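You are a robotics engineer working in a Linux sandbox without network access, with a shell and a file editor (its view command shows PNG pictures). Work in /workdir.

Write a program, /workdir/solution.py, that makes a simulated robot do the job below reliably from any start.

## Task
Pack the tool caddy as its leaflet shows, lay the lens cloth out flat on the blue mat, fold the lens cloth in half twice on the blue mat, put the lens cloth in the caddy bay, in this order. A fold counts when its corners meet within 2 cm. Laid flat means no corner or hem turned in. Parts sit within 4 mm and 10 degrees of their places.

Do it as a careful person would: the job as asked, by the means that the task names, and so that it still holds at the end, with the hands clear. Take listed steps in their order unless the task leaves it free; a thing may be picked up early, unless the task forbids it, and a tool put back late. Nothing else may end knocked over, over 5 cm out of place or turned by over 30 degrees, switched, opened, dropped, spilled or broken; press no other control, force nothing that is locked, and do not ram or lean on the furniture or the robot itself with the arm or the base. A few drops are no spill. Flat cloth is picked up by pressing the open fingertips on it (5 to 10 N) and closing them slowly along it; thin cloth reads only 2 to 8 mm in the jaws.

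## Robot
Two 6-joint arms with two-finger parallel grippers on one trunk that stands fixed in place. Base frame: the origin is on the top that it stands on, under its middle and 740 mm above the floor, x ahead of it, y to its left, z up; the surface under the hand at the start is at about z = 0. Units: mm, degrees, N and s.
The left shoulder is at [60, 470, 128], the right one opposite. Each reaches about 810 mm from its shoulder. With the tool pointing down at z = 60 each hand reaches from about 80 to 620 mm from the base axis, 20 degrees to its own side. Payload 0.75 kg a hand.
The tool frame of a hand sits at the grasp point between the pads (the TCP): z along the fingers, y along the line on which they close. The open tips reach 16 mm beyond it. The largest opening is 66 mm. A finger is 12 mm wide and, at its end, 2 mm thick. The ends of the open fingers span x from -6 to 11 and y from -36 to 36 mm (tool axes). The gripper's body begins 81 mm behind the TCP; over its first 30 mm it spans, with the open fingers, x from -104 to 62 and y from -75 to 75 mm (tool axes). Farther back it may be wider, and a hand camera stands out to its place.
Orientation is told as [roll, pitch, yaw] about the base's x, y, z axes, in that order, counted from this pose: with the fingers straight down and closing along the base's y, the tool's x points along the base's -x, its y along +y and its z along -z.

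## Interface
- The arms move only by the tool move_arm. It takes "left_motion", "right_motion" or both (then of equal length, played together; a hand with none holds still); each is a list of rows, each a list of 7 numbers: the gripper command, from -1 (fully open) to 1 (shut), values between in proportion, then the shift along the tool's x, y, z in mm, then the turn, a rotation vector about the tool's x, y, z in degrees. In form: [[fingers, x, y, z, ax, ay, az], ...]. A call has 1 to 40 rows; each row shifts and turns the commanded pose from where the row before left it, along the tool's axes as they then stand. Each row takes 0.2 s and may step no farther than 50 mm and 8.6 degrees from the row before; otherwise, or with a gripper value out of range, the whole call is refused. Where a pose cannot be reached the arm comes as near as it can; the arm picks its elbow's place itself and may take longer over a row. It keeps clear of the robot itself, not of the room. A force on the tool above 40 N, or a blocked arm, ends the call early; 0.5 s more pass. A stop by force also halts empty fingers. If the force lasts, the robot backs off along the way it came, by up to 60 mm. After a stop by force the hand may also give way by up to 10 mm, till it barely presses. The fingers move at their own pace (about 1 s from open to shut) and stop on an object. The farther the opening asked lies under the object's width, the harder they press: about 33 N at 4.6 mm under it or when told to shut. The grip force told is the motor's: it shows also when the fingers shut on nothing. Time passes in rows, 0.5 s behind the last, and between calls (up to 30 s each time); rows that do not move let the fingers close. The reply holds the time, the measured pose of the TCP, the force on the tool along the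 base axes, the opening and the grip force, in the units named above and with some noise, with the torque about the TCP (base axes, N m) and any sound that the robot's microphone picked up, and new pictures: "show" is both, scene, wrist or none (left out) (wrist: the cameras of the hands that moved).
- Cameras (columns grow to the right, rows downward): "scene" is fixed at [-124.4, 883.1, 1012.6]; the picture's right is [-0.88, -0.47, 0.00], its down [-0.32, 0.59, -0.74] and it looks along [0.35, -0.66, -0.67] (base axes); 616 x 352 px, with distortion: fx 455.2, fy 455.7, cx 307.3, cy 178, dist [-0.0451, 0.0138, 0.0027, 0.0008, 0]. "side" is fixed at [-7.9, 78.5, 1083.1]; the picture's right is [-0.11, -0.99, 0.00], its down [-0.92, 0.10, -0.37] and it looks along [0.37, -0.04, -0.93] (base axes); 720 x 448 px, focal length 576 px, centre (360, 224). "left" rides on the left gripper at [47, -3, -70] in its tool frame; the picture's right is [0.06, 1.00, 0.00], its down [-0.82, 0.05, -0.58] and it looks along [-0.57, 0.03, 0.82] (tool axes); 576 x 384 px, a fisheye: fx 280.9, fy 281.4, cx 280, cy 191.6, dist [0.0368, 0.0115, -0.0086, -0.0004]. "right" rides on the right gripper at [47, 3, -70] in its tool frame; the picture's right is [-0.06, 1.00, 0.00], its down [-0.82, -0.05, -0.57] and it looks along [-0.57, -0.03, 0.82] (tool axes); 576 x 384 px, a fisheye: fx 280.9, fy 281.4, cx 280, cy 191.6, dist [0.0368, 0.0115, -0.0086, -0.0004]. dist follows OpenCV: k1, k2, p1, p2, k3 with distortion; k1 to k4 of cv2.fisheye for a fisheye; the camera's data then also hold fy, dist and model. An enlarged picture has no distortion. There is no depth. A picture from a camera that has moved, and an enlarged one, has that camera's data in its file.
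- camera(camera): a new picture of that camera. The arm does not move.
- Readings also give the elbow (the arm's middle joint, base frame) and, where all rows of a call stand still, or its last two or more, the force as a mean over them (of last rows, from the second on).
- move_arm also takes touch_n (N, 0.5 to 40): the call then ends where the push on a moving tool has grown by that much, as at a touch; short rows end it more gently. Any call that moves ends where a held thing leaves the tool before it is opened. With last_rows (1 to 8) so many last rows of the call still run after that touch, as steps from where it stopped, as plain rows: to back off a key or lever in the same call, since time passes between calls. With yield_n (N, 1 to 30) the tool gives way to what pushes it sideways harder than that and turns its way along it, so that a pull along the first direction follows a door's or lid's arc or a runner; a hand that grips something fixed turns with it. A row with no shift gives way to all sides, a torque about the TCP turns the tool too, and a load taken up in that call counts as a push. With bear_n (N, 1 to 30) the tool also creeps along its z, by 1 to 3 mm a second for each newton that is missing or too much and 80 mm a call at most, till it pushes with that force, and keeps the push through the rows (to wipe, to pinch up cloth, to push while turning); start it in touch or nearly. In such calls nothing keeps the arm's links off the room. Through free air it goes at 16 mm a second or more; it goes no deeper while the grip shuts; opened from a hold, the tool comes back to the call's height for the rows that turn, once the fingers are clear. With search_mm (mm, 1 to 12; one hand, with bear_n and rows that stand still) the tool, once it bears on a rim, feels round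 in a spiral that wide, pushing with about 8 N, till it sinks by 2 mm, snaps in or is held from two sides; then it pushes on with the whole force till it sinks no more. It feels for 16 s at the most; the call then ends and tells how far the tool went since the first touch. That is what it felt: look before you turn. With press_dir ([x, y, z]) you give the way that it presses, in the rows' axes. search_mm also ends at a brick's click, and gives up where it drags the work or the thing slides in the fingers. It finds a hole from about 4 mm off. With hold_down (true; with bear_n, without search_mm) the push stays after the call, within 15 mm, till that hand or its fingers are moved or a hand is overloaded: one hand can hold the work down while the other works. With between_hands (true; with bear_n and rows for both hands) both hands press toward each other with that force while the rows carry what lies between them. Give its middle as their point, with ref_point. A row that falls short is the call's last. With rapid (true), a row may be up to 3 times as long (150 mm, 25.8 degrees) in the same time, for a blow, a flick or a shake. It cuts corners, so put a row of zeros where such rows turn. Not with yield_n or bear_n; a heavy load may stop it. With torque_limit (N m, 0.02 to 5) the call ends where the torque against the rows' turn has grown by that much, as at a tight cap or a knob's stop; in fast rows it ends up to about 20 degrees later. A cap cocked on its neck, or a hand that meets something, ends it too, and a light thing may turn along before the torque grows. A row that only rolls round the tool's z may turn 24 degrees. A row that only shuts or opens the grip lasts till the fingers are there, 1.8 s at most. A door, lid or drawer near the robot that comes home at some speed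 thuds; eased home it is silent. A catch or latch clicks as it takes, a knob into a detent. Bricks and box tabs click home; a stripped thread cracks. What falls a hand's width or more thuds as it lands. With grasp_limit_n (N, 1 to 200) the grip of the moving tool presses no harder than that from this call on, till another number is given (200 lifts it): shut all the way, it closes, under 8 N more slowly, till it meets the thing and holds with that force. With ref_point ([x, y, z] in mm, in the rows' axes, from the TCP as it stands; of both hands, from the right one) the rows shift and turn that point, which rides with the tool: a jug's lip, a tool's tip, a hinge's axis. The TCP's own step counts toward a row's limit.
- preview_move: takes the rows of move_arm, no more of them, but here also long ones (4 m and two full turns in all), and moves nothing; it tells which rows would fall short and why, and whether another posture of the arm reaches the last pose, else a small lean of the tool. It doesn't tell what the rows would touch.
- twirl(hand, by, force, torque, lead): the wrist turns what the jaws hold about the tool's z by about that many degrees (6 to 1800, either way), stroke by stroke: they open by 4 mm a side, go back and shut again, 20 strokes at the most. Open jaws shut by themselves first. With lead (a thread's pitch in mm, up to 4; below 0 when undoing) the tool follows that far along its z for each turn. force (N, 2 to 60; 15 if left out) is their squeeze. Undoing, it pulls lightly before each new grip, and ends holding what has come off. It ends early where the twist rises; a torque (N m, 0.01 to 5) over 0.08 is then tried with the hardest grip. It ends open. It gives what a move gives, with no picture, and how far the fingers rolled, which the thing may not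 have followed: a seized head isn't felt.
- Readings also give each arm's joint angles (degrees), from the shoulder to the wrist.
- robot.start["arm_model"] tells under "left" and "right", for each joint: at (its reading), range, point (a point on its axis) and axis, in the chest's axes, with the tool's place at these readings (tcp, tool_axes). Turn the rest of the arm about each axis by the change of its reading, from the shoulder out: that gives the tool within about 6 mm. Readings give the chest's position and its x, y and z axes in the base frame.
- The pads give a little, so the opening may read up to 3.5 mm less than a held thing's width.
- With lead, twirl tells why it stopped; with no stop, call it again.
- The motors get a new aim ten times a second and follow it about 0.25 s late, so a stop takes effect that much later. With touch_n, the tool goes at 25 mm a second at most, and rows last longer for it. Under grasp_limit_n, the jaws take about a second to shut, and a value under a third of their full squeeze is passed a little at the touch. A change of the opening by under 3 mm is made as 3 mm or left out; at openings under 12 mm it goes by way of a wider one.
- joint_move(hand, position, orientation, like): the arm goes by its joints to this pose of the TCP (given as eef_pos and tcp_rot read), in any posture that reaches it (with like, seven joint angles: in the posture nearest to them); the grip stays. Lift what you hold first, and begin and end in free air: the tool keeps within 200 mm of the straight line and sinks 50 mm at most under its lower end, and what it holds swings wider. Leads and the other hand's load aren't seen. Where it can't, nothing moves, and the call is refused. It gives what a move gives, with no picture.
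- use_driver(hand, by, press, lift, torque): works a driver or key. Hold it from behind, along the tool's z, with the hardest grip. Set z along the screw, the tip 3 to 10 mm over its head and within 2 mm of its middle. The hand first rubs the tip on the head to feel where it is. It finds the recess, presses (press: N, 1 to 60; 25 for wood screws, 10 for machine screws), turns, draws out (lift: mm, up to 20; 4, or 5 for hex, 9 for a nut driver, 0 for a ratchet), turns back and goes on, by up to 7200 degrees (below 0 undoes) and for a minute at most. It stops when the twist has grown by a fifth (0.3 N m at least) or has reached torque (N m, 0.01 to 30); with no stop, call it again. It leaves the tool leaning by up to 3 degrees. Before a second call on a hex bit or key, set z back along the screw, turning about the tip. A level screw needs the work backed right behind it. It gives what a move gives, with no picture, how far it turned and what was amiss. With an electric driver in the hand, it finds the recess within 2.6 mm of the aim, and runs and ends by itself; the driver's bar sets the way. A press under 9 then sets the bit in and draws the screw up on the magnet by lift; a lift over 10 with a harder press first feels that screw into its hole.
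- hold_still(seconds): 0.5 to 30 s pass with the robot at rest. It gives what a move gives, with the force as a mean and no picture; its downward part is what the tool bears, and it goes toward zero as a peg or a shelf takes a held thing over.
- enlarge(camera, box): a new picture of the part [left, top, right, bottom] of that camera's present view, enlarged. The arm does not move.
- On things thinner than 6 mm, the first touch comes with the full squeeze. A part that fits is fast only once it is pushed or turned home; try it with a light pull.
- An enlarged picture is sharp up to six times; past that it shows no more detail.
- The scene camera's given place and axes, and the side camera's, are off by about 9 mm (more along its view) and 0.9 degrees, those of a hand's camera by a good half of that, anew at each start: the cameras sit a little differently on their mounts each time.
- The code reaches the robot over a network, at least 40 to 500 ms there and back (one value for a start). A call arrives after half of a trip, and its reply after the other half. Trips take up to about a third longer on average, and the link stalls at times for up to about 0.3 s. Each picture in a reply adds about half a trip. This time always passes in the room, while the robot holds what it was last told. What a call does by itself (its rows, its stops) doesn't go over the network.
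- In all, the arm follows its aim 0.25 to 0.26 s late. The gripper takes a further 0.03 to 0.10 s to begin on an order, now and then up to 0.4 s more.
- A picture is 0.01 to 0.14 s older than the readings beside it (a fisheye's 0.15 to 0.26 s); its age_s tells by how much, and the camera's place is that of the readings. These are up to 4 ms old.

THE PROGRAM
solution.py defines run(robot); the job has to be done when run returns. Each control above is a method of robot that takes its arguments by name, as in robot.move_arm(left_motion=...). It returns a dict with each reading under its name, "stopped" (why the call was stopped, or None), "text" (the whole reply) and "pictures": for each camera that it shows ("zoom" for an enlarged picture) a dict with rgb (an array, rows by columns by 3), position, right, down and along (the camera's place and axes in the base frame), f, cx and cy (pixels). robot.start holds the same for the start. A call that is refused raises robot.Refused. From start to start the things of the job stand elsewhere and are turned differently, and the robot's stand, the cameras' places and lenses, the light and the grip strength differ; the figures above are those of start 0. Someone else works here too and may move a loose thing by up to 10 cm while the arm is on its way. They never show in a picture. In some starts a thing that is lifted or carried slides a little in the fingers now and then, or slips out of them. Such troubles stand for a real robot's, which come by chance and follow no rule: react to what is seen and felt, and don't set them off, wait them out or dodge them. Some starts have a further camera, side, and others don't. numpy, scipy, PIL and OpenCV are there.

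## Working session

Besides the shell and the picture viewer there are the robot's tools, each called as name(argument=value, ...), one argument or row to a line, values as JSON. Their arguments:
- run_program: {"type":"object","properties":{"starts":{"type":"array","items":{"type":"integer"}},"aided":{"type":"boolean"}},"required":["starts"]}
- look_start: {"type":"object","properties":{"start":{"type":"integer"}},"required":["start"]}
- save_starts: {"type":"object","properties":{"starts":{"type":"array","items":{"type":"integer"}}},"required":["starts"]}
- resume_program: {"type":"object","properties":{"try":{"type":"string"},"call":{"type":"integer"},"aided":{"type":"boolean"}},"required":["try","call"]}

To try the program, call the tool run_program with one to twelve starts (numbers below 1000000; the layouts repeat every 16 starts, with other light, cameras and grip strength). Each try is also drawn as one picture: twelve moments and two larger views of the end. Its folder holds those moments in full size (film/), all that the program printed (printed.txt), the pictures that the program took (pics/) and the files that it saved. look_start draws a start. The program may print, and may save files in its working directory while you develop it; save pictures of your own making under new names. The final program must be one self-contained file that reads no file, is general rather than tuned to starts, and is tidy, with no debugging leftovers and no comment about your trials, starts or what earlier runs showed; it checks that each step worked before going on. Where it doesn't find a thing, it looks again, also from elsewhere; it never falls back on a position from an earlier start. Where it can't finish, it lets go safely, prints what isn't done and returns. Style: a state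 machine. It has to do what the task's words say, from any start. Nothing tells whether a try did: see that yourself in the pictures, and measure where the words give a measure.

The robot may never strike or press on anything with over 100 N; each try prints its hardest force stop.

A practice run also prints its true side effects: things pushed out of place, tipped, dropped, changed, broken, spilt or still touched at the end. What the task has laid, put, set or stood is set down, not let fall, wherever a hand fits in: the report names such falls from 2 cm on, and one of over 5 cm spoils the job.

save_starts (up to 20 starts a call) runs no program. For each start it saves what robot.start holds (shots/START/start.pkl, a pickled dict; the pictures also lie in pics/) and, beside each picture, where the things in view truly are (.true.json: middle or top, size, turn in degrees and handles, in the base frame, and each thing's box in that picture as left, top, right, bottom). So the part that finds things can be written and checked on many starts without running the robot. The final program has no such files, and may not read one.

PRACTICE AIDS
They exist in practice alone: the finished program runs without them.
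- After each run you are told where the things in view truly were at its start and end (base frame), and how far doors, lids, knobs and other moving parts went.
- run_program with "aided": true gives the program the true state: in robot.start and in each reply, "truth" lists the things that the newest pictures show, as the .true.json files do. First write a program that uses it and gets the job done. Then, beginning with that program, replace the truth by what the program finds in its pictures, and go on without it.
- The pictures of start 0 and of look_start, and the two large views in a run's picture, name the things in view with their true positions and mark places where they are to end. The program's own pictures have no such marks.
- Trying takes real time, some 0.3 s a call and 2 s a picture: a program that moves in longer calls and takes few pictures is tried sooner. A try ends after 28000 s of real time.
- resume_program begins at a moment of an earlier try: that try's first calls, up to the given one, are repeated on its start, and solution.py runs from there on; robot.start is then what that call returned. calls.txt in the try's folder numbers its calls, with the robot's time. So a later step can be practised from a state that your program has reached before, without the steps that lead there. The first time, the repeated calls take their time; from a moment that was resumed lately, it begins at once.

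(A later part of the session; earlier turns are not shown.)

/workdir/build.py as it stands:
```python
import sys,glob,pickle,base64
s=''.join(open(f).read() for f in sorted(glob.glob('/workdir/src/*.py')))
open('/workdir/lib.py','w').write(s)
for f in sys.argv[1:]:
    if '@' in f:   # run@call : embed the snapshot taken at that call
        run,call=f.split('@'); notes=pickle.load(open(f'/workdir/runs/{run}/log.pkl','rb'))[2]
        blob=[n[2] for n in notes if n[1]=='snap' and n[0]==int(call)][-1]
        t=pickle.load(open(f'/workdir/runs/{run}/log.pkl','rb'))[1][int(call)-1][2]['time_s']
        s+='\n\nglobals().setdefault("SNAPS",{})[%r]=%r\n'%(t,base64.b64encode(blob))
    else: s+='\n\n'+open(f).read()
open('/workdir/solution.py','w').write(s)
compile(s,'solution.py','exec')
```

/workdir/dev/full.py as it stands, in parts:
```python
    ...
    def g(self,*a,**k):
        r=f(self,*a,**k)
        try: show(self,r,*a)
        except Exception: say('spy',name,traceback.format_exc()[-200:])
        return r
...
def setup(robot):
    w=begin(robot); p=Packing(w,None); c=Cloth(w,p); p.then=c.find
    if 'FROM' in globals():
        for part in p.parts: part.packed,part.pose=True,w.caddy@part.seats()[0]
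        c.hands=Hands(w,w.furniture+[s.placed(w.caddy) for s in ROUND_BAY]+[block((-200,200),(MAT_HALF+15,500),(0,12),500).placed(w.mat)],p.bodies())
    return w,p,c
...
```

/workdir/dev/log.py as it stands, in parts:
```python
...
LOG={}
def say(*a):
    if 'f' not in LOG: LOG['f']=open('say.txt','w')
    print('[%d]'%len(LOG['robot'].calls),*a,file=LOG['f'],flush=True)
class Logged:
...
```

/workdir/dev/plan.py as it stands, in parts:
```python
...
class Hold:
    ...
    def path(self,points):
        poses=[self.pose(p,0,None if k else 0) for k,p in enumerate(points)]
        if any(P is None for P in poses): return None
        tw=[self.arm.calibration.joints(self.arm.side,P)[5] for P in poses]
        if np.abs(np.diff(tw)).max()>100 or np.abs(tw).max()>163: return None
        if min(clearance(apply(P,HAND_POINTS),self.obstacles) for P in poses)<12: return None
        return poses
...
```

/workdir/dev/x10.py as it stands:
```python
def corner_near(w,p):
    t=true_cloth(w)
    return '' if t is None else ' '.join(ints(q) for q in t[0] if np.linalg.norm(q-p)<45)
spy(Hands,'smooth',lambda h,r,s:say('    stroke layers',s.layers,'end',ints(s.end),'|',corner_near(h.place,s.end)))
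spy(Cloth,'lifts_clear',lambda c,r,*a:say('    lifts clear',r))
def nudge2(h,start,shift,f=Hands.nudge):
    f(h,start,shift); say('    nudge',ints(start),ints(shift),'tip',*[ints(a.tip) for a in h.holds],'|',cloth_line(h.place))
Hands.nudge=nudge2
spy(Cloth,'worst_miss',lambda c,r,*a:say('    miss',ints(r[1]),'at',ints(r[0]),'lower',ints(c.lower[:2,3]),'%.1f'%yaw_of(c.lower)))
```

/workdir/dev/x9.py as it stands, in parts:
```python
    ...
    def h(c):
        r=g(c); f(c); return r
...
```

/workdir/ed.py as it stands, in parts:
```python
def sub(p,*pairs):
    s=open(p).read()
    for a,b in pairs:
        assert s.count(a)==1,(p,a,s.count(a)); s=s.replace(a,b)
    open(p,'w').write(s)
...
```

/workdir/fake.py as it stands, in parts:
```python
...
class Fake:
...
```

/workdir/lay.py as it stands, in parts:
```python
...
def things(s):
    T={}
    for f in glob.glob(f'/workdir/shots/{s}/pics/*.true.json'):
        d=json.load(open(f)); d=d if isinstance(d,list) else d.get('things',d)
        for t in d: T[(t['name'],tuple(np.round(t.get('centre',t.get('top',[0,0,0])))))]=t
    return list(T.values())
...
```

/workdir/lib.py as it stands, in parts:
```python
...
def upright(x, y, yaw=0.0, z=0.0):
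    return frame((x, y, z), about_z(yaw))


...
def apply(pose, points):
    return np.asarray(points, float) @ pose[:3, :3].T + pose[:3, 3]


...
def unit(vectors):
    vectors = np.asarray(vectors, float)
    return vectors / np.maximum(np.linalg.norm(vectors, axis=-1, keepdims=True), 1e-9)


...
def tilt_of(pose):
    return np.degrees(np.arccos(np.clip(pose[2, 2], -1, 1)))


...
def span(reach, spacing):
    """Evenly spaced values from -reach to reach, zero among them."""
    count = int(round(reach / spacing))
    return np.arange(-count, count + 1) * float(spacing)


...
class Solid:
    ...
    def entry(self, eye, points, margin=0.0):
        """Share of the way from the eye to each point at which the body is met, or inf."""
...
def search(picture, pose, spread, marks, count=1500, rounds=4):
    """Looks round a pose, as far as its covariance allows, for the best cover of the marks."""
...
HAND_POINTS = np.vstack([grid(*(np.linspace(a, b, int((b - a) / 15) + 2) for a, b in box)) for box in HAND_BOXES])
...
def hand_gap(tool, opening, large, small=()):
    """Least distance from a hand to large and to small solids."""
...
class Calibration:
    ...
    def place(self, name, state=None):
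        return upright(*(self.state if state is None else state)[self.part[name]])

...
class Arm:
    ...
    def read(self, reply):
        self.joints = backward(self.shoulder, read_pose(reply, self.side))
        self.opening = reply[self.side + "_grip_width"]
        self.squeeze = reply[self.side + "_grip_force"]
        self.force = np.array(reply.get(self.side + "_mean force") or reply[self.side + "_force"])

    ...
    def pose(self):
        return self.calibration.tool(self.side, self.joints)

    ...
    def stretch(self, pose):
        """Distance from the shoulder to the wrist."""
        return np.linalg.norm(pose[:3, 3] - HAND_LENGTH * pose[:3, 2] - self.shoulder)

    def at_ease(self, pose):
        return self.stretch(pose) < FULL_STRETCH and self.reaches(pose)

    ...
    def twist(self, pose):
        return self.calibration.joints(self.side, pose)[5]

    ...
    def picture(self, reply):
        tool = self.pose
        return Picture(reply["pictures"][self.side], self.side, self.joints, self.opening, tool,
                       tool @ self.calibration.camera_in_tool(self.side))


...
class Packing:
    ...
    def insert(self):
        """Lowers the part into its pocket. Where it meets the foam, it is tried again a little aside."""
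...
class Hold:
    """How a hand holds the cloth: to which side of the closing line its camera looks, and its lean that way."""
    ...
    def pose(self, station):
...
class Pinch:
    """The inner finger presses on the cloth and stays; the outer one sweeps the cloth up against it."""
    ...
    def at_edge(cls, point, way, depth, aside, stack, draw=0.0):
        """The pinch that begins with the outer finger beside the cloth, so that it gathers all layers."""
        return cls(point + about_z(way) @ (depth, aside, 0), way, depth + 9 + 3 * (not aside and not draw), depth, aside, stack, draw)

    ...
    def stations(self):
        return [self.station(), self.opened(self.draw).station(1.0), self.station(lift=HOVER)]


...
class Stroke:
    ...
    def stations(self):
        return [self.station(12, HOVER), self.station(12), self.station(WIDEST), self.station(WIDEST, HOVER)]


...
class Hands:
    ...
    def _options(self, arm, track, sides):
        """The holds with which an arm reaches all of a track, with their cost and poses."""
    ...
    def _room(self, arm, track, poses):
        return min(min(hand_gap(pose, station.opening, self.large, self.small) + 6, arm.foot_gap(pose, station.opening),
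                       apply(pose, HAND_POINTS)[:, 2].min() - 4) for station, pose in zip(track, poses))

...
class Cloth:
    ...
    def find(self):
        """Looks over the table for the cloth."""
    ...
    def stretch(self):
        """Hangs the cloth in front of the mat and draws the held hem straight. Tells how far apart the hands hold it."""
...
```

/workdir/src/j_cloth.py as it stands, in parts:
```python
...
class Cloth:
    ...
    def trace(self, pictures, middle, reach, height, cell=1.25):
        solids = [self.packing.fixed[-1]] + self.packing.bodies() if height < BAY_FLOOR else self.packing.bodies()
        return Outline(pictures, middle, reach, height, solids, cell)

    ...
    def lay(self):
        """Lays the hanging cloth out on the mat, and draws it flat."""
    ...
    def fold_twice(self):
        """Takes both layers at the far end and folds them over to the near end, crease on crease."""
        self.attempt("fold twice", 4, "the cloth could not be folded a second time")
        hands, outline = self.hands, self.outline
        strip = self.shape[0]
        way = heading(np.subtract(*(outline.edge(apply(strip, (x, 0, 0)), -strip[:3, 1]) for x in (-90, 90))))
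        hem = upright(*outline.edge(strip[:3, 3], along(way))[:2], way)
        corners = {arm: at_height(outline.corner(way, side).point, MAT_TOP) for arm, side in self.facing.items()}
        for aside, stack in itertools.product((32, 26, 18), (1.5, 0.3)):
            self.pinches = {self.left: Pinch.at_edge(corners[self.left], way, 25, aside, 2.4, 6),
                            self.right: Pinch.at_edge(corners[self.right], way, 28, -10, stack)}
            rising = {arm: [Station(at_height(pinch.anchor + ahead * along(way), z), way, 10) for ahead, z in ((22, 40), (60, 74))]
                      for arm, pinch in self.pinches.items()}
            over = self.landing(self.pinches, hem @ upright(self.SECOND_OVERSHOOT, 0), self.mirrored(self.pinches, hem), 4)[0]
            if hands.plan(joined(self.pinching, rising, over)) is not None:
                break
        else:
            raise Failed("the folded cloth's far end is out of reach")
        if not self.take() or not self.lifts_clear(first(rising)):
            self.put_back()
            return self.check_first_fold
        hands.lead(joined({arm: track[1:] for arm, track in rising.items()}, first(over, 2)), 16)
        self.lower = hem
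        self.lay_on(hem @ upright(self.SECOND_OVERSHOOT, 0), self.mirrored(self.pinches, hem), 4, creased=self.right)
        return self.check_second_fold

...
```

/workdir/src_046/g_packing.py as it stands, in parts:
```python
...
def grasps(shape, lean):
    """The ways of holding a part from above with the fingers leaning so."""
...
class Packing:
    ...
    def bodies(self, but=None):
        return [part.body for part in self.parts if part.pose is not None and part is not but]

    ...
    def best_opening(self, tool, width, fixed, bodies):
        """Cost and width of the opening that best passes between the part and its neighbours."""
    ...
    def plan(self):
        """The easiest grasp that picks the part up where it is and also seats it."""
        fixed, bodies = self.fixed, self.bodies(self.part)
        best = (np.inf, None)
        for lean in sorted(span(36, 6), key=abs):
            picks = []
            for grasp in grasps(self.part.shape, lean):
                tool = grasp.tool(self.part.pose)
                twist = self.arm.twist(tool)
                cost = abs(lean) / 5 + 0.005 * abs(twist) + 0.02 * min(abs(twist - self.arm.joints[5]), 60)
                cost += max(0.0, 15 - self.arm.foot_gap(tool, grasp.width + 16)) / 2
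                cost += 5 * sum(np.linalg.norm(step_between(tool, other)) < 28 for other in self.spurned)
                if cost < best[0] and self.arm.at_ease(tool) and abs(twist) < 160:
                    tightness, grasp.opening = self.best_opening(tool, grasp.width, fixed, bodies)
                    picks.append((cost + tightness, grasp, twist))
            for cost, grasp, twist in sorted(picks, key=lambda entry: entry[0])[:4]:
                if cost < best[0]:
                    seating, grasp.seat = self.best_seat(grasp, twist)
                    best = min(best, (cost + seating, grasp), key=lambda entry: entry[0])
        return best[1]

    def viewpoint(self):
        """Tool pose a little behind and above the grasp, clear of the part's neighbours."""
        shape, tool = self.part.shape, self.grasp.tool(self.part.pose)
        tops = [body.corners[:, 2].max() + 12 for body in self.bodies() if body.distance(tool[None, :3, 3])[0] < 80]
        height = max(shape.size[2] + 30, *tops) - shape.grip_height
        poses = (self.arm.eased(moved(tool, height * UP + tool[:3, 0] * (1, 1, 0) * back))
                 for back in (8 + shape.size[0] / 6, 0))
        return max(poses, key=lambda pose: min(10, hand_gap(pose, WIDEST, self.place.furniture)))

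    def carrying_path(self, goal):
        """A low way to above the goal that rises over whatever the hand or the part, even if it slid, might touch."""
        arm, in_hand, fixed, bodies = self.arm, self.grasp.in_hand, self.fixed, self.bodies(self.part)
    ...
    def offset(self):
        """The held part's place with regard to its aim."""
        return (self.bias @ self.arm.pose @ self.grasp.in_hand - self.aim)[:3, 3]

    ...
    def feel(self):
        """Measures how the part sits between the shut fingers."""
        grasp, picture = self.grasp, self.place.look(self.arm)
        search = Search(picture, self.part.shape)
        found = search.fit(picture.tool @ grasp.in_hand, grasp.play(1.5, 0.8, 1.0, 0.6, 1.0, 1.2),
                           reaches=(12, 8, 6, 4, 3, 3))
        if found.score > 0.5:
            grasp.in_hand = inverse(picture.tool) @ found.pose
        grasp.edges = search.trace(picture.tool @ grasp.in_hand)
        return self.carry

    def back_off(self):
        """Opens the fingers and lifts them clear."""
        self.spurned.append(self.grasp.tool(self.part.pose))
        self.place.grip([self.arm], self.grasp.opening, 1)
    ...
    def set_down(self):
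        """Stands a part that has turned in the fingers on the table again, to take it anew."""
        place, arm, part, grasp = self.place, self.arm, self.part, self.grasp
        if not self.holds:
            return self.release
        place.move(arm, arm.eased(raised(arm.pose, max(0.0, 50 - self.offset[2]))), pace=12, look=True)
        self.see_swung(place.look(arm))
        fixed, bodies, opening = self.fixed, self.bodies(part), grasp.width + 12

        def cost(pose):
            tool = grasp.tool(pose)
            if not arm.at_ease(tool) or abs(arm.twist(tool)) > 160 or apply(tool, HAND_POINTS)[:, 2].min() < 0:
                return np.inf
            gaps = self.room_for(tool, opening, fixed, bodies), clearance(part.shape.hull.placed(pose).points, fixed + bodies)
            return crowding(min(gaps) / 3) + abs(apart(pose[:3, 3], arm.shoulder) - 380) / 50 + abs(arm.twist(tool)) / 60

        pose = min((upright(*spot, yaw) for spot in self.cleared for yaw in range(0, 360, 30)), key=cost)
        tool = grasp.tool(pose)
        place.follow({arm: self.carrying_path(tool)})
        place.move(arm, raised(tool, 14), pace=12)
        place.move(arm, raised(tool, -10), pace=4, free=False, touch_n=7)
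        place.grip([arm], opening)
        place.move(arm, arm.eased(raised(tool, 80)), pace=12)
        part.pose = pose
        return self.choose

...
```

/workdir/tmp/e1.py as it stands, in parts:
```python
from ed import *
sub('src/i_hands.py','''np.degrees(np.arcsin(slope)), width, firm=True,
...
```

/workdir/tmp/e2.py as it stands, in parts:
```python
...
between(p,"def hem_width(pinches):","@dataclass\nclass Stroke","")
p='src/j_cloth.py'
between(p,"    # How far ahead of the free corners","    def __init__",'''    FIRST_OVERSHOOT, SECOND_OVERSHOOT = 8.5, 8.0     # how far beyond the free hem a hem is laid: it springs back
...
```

```bash
cd /workdir && cat ed.py; sed -i "s/^from ed import \*/import ed\ndef sub(f,a,b): ed.sub(f,[(a,b)])/" tmp/e1.py; PYTHONPATH=. python3 tmp/e1.py; python3 build.py dev/log.py dev/why.py dev/full.py dev/x10.py; python3 dryc.py 0 | tail; grep -E "plan" tmp/dry0.txt | tail -12
```

```text
def sub(p,*pairs):
    s=open(p).read()
    for a,b in pairs:
        assert s.count(a)==1,(p,a,s.count(a)); s=s.replace(a,b)
    open(p,'w').write(s)
def between(p,a,b,new):
    s=open(p).read(); i=s.index(a); j=s.index(b,i) if b else len(s)
    open(p,'w').write(s[:i]+new+s[j:])
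===== 0
FAILED the folded cloth's far end is out of reach
{} 186
[9]   plan 0 [('l', 1, 24), ('r', -1, 0)]
[19]   plan 0 [('l', 1, 0), ('r', -1, 32)]
[31]   plan 1 [('r', -1, 4), ('l', -1, 0)]
[43]   plan None False
[43]   plan 0 [('l', -1, 0)]
[51]   plan 0 [('l', -1, 0)]
[60]   plan None False
[60]   plan None False
[60]   plan None False
[60]   plan None False
[60]   plan None False
[60]   plan None FalseTraceback (most recent call last):
  File "/workdir/tmp/e1.py", line 3, in <module>
    sub('src/i_hands.py','''np.degrees(np.arcsin(slope)), width, firm=True,
    ~~~^^^^^^^^^^^^^^^^^^^^^^^^^^^^^^^^^^^^^^^^^^^^^^^^^^^^^^^^^^^^^^^^^^^^
                           lean_cost''','''np.degrees(np.arcsin(slope)), width, firm=lift < HOVER,
                           ^^^^^^^^^^^^^^^^^^^^^^^^^^^^^^^^^^^^^^^^^^^^^^^^^^^^^^^^^^^^^^^^^^^^^^^
                           lean_cost''')
                           ^^^^^^^^^^^^^
  File "/workdir/tmp/e1.py", line 2, in sub
    def sub(f,a,b): ed.sub(f,[(a,b)])
                    ~~~~~~^^^^^^^^^^^
  File "/workdir/ed.py", line 3, in sub
    for a,b in pairs:
        ^^^
ValueError: not enough values to unpack (expected 2, got 1)
```

```bash
cd /workdir && sed -i "s/ed.sub(f,\[(a,b)\])/ed.sub(f,(a,b))/" tmp/e1.py; PYTHONPATH=. python3 tmp/e1.py; python3 build.py dev/log.py dev/why.py dev/full.py dev/x10.py; python3 dryc.py 0 | tail; grep -E "plan" tmp/dry0.txt | tail -8; grep why tmp/dry0.txt | tail -4 | cut -c1-200
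```

```text
===== 0
{'stow': 3} 377
[43]   plan None False
[43]   plan 0 [('l', -1, 0)]
[51]   plan 0 [('l', -1, 0)]
[60]   plan 0 [('l', -1, -16), ('r', -1, 28)]
[73]   plan 0 [('l', 1, 0)]
[83]   plan 0 [('r', -1, 20)]
[95]   plan 0 [('r', -1, 20)]
[107]   plan 0 [('r', -1, 20)]
[43]   why right 1 -40..-24 -36..-16 reach reach
[43]   why right -1 28..40 16..40 reach reach
[43]   why pts 236,111,49 236,111,4 236,138,4 236,138,49
```

```bash
cd /workdir && cat > tmp/marg.py <<'EOF'
import sys; sys.argv=sys.argv[:1]; sys.path.insert(0,'.')
from dryc import *
S.LOG['f']=open('tmp/x.txt','w'); r=S.LOG['robot']=S.Logged(Fake(0)); 
w,p,c=S.setup(r); h=c.hands
for dy in (0,5,10,15,20):
    row=[]
    for dx in (-5,0,5,10,15,20):
        out='-'
        for stack in (1.5,0.3,-1.2):
            pin=S.Pinch.at_edge(np.array([466.+dx,34+dy,2]),180,28,-10,stack)
            opts=[(o[1].side,o[1].lean,round(h._room(w.right,pin.stations,o[2]))) for o in h._options(w.right,pin.stations,(1,-1))]
            if any(o[2]>=7 for o in opts): out=str(stack); break
        row.append(out if out!='-' else str(sorted(opts,key=lambda o:-o[2])[:1]))
    print(dy,row)
pin=S.Pinch.at_edge(np.array([466.,34,2]),180,28,-10,1.5)
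for side,lean in ((-1,28),(-1,32),(-1,36),(-1,40),(1,-24),(1,-28)):
    st=pin.stations[0]; P=S.Hold(w.right,side,lean).pose(st)
    print(side,lean,'large',[round(S.hand_gap(P,st.opening,[s])) for s in h.large],'small',round(S.hand_gap(P,st.opening,[],h.small)),'z',S.apply(P,S.HAND_POINTS)[:,2].min().round(), w.right.stretch(P),S.FULL_STRETCH)
EOF
python3 tmp/marg.py; python3 - <<'EOF'
import re,glob
for f in sorted(glob.glob('/workdir/runs/046_start*/say.txt')):
    t=open(f).read()
    m=re.findall(r'check_first_fold shape (.*?) t=',t)
    i=t.find('>> fold_twice'); 
    print(f[18:26],m[-1:] , re.findall(r'plan (.*)',t[i:])[:2] if i>0 else '')
EOF
```

```text
0 ['1.5', '1.5', '1.5', '0.3', '0.3', '0.3']
5 ['1.5', '1.5', '1.5', '1.5', '1.5', '1.5']
10 ['1.5', '1.5', '1.5', '1.5', '1.5', '1.5']
15 ['1.5', '1.5', '1.5', '1.5', '1.5', '1.5']
20 ['1.5', '1.5', '1.5', '1.5', '1.5', '1.5']
-1 28 large [85, 238, 427, 460, 426, 459, 17, 46, 2, 128, 266] small 20 z 47.0 584.4618604885895 588.0
-1 32 large [83, 238, 434, 467, 416, 450, 15, 46, 1, 120, 275] small 19 z 41.0 574.1976678605546 588.0
-1 36 large [81, 238, 441, 474, 408, 441, 13, 41, -1, 111, 285] small 18 z 35.0 564.3968979777463 588.0
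-1 40 large [79, 238, 448, 481, 399, 432, 11, 36, -2, 102, 295] small 18 z 28.0 555.132276837217 588.0
1 -24 large [85, 238, 441, 475, 411, 444, 16, 46, 1, 75, 295] small 21 z 47.0 589.5088032823807 588.0
1 -28 large [83, 238, 446, 479, 406, 439, 13, 46, -1, 69, 302] small 19 z 38.0 579.0499805823903 588.0
start68/ ['352,67 -2.6 [244.5 125.2]'] ["0 [('l', -1, -12), ('r', 1, -24)]", "0 [('l', 1, 0)]"]
start69/ ['337,105 0.9 [247.  108.5]'] ["0 [('l', -1, -20), ('r', -1, 36)]", "0 [('l', 1, 0)]"]
start70/ ['344,12 -1.1 [251.  130.4]'] ["0 [('l', -1, -24), ('r', 1, -16)]", "0 [('l', 1, 0)]"]
start71/ ['345,64 1.6 [238.9 126.8]'] ["0 [('l', -1, -16), ('r', 1, -24)]", "0 [('l', 1, 0)]"]
start72/ ['333,59 0.2 [247.6 128.8]'] ["0 [('l', -1, -32), ('r', -1, 24)]", "0 [('l', 1, 0)]"]
start73/ ['314,62 3.0 [189.6 128.5]'] ["0 [('l', -1, -24), ('r', 1, -20)]", "0 [('l', -1, -8), ('r', 1, -24)]"]
start74/ ['324,9 2.1 [245.1 123.9]'] ["0 [('l', -1, -20), ('r', 1, -20)]", "0 [('l', 1, 0)]"]
start75/ ['337,66 3.3 [226.4 117.5]'] ["0 [('l', -1, -20), ('r', 1, -24)]", "0 [('l', -1, -20), ('r', 1, -24)]"]
start76/ ['347,47 -0.5 [247.7 122.5]'] ["0 [('l', -1, -8), ('r', 1, -20)]", "0 [('l', 1, 0)]"]
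start77/ ['356,55 -2.5 [228.5 122.9]'] ["0 [('l', -1, -12), ('r', -1, 32)]", "0 [('l', -1, -28), ('r', -1, 20)]"]
start78/ ['341,53 1.0 [250.5 112.2]'] ["0 [('l', -1, -28), ('r', -1, 28)]", "0 [('l', 1, 0)]"]
start79/ ['347,64 -0.2 [243.7 131.4]'] ["0 [('l', -1, -12), ('r', 1, -24)]", "0 [('l', 1, 0)]"]
```

```bash
cd /workdir && cat > tmp/e1.py <<'EOF'
from ed import *
sub('src/g_packing.py',('''                    best = min(best, (cost + seating, grasp), key=lambda entry: entry[0])
        return best[1]
''','''                    best = min(best, (cost + seating, grasp), key=lambda entry: entry[0])
        return best[1] or self.fetching_grasp()

    def fetching_grasp(self):
        """A grasp that cannot seat the part, but with which it can be stood in a better place."""
        for lean in sorted(span(54, 6), key=abs):
            for grasp in grasps(self.part.shape, lean):
                tool = grasp.tool(self.part.pose)
                if self.arm.at_ease(tool) and abs(self.arm.twist(tool)) < 160 and apply(tool, HAND_POINTS)[:, 2].min() > 6:
                    tightness, grasp.opening = self.best_opening(tool, grasp.width, self.fixed, self.bodies(self.part))
                    if tightness < np.inf:
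                        return grasp
        return None
'''),
('''        grasp.edges = search.trace(picture.tool @ grasp.in_hand)
        return self.carry
''','''        grasp.edges = search.trace(picture.tool @ grasp.in_hand)
        if grasp.seat is None:
            self.cleared.append(self.cleared[-1] + 90 * unit(self.arm.shoulder[:2] - self.cleared[-1]))
            return self.set_down
        return self.carry
'''),
('''        """Stands a part that has turned in the fingers on the table again, to take it anew."""''','''        """Stands a part that cannot be seated as it is held on the table again, to take it anew."""'''),
('''max(0.0, 50 - self.offset[2]))), pace=12, look=True)
        self.see_swung''','''max(0.0, 57 - (arm.pose @ grasp.in_hand)[2, 3]))), pace=12, look=True)
        self.see_swung'''))
sub('src/j_cloth.py',('''        for aside, stack in itertools.product((32, 26, 18), (1.5, 0.3)):''','''        for (aside, inset), stack in itertools.product(((32, 10), (26, 10), (26, 16), (18, 10), (18, 22)), (1.5, 0.3)):'''),
('way, 28, -10, stack)','way, 28, -inset, stack)'))
EOF
PYTHONPATH=. python3 tmp/e1.py; python3 build.py dev/log.py dev/why.py dev/full.py dev/x10.py
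cat > tmp/far.py <<'EOF'
import sys; sys.argv=sys.argv[:1]; sys.path.insert(0,'.')
from dryp import *
S.LOG['f']=open('tmp/x.txt','w'); r=S.LOG['robot']=S.Logged(Fake(10)); 
w,p,c=S.setup(r)
for name in ('tip pack','solder pump','multimeter','flux bottle','red spool','left battery'):
    p.part=[q for q in p.parts if q.pocket==name][0]
    for R in (660,690,720,750):
        row=[]
        for yaw in range(0,180,15):
            p.part.pose=S.upright(*(np.array([60,-470])+R*np.array([.98,-.2])),yaw); g=p.plan()
            row.append('--' if g is None else ('%d'%(180-S.tilt_of(g.tool(p.part.pose))))+('*' if g.seat is None else ''))
        print(name,R,*row)
    p.part.pose=None
EOF
python3 tmp/far.py; python3 - <<'EOF'
import glob,json,pickle,numpy as np,sys
sys.path.insert(0,'/workdir')
import lay
mx={}
for s in range(16):
    for t in lay.things(s) if not isinstance(lay.things(s),dict) else lay.things(s).values():
        if t['name'] in lay.PARTS: mx.setdefault(s,[]).append(int(np.hypot(t['centre'][0]-60,t['centre'][1]+470)))
for s in mx: print(s,sorted(mx[s])[-3:],end='; ')
EOF
```

```text
tip pack 660 30 30 36 30 30 30 30 30 36 30 24 30
tip pack 690 36 36 48* 41* 36 41* 36 36 48* 41* 36 41*
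tip pack 720 41* -- -- -- -- -- 41* -- -- -- -- --
tip pack 750 -- -- -- -- -- -- -- -- -- -- -- --
solder pump 660 30 24 30 54* -- -- -- -- 36 30 30 30
solder pump 690 36 36 48* -- -- -- -- -- -- 41* 36 41*
solder pump 720 41* -- -- -- -- -- -- -- -- -- -- --
solder pump 750 -- -- -- -- -- -- -- -- -- -- -- --
multimeter 660 30 30 36 54* -- -- -- -- 36 30 30 30
multimeter 690 36 36 48* -- -- -- -- -- -- 41* 36 41*
multimeter 720 41* -- -- -- -- -- -- -- -- -- -- --
multimeter 750 -- -- -- -- -- -- -- -- -- -- -- --
flux bottle 660 30 30 30 30 30 30 30 30 30 30 30 30
flux bottle 690 36 36 36 36 36 36 36 36 36 36 36 36
flux bottle 720 41* 41* 41* 41* 41* 42* 41* 42* 41* 41* 41* 42*
flux bottle 750 -- -- -- -- -- -- -- -- -- -- -- --
red spool 660 30 30 30 30 30 30 30 30 30 30 30 30
red spool 690 36 36 36 36 36 36 36 36 36 36 36 36
red spool 720 41* 41* 41* 41* 41* 42* 41* 42* 41* 41* 41* 42*
red spool 750 -- -- -- -- -- -- -- -- -- -- -- --
left battery 660 30 30 36 30 30 30 30 30 36 30 24 30
left battery 690 36 36 48* 41* 36 41* 36 36 48* 41* 36 41*
left battery 720 41* -- -- -- -- -- 41* -- -- -- -- --
left battery 750 -- -- -- -- -- -- -- -- -- -- -- --
0 [475, 532, 561]; 1 [518, 579, 621]; 2 [487, 498, 613]; 3 [454, 494, 597]; 4 [568, 604, 621]; 5 [481, 522, 618]; 6 [515, 585, 646]; 7 [471, 491, 582]; 8 [473, 524, 530]; 9 [514, 611, 645]; 10 [485, 583, 632]; 11 [482, 567, 640]; 12 [489, 492, 493]; 13 [432, 488, 530]; 14 [519, 575, 590]; 15 [425, 499, 522]; 
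```

```bash
cd /workdir && python3 dryp.py 9 | tail -3; python3 dryc.py 0 7 | tail -4; python3 build.py dev/log.py dev/why.py dev/full.py dev/x10.py
rm -rf src_047; cp -r src src_047
```

```text
===== 9
{'solder spool': 2, 'left battery': 2} 338
===== 0
{'stow': 3} 377
===== 7
{'stow': 3} 395
```

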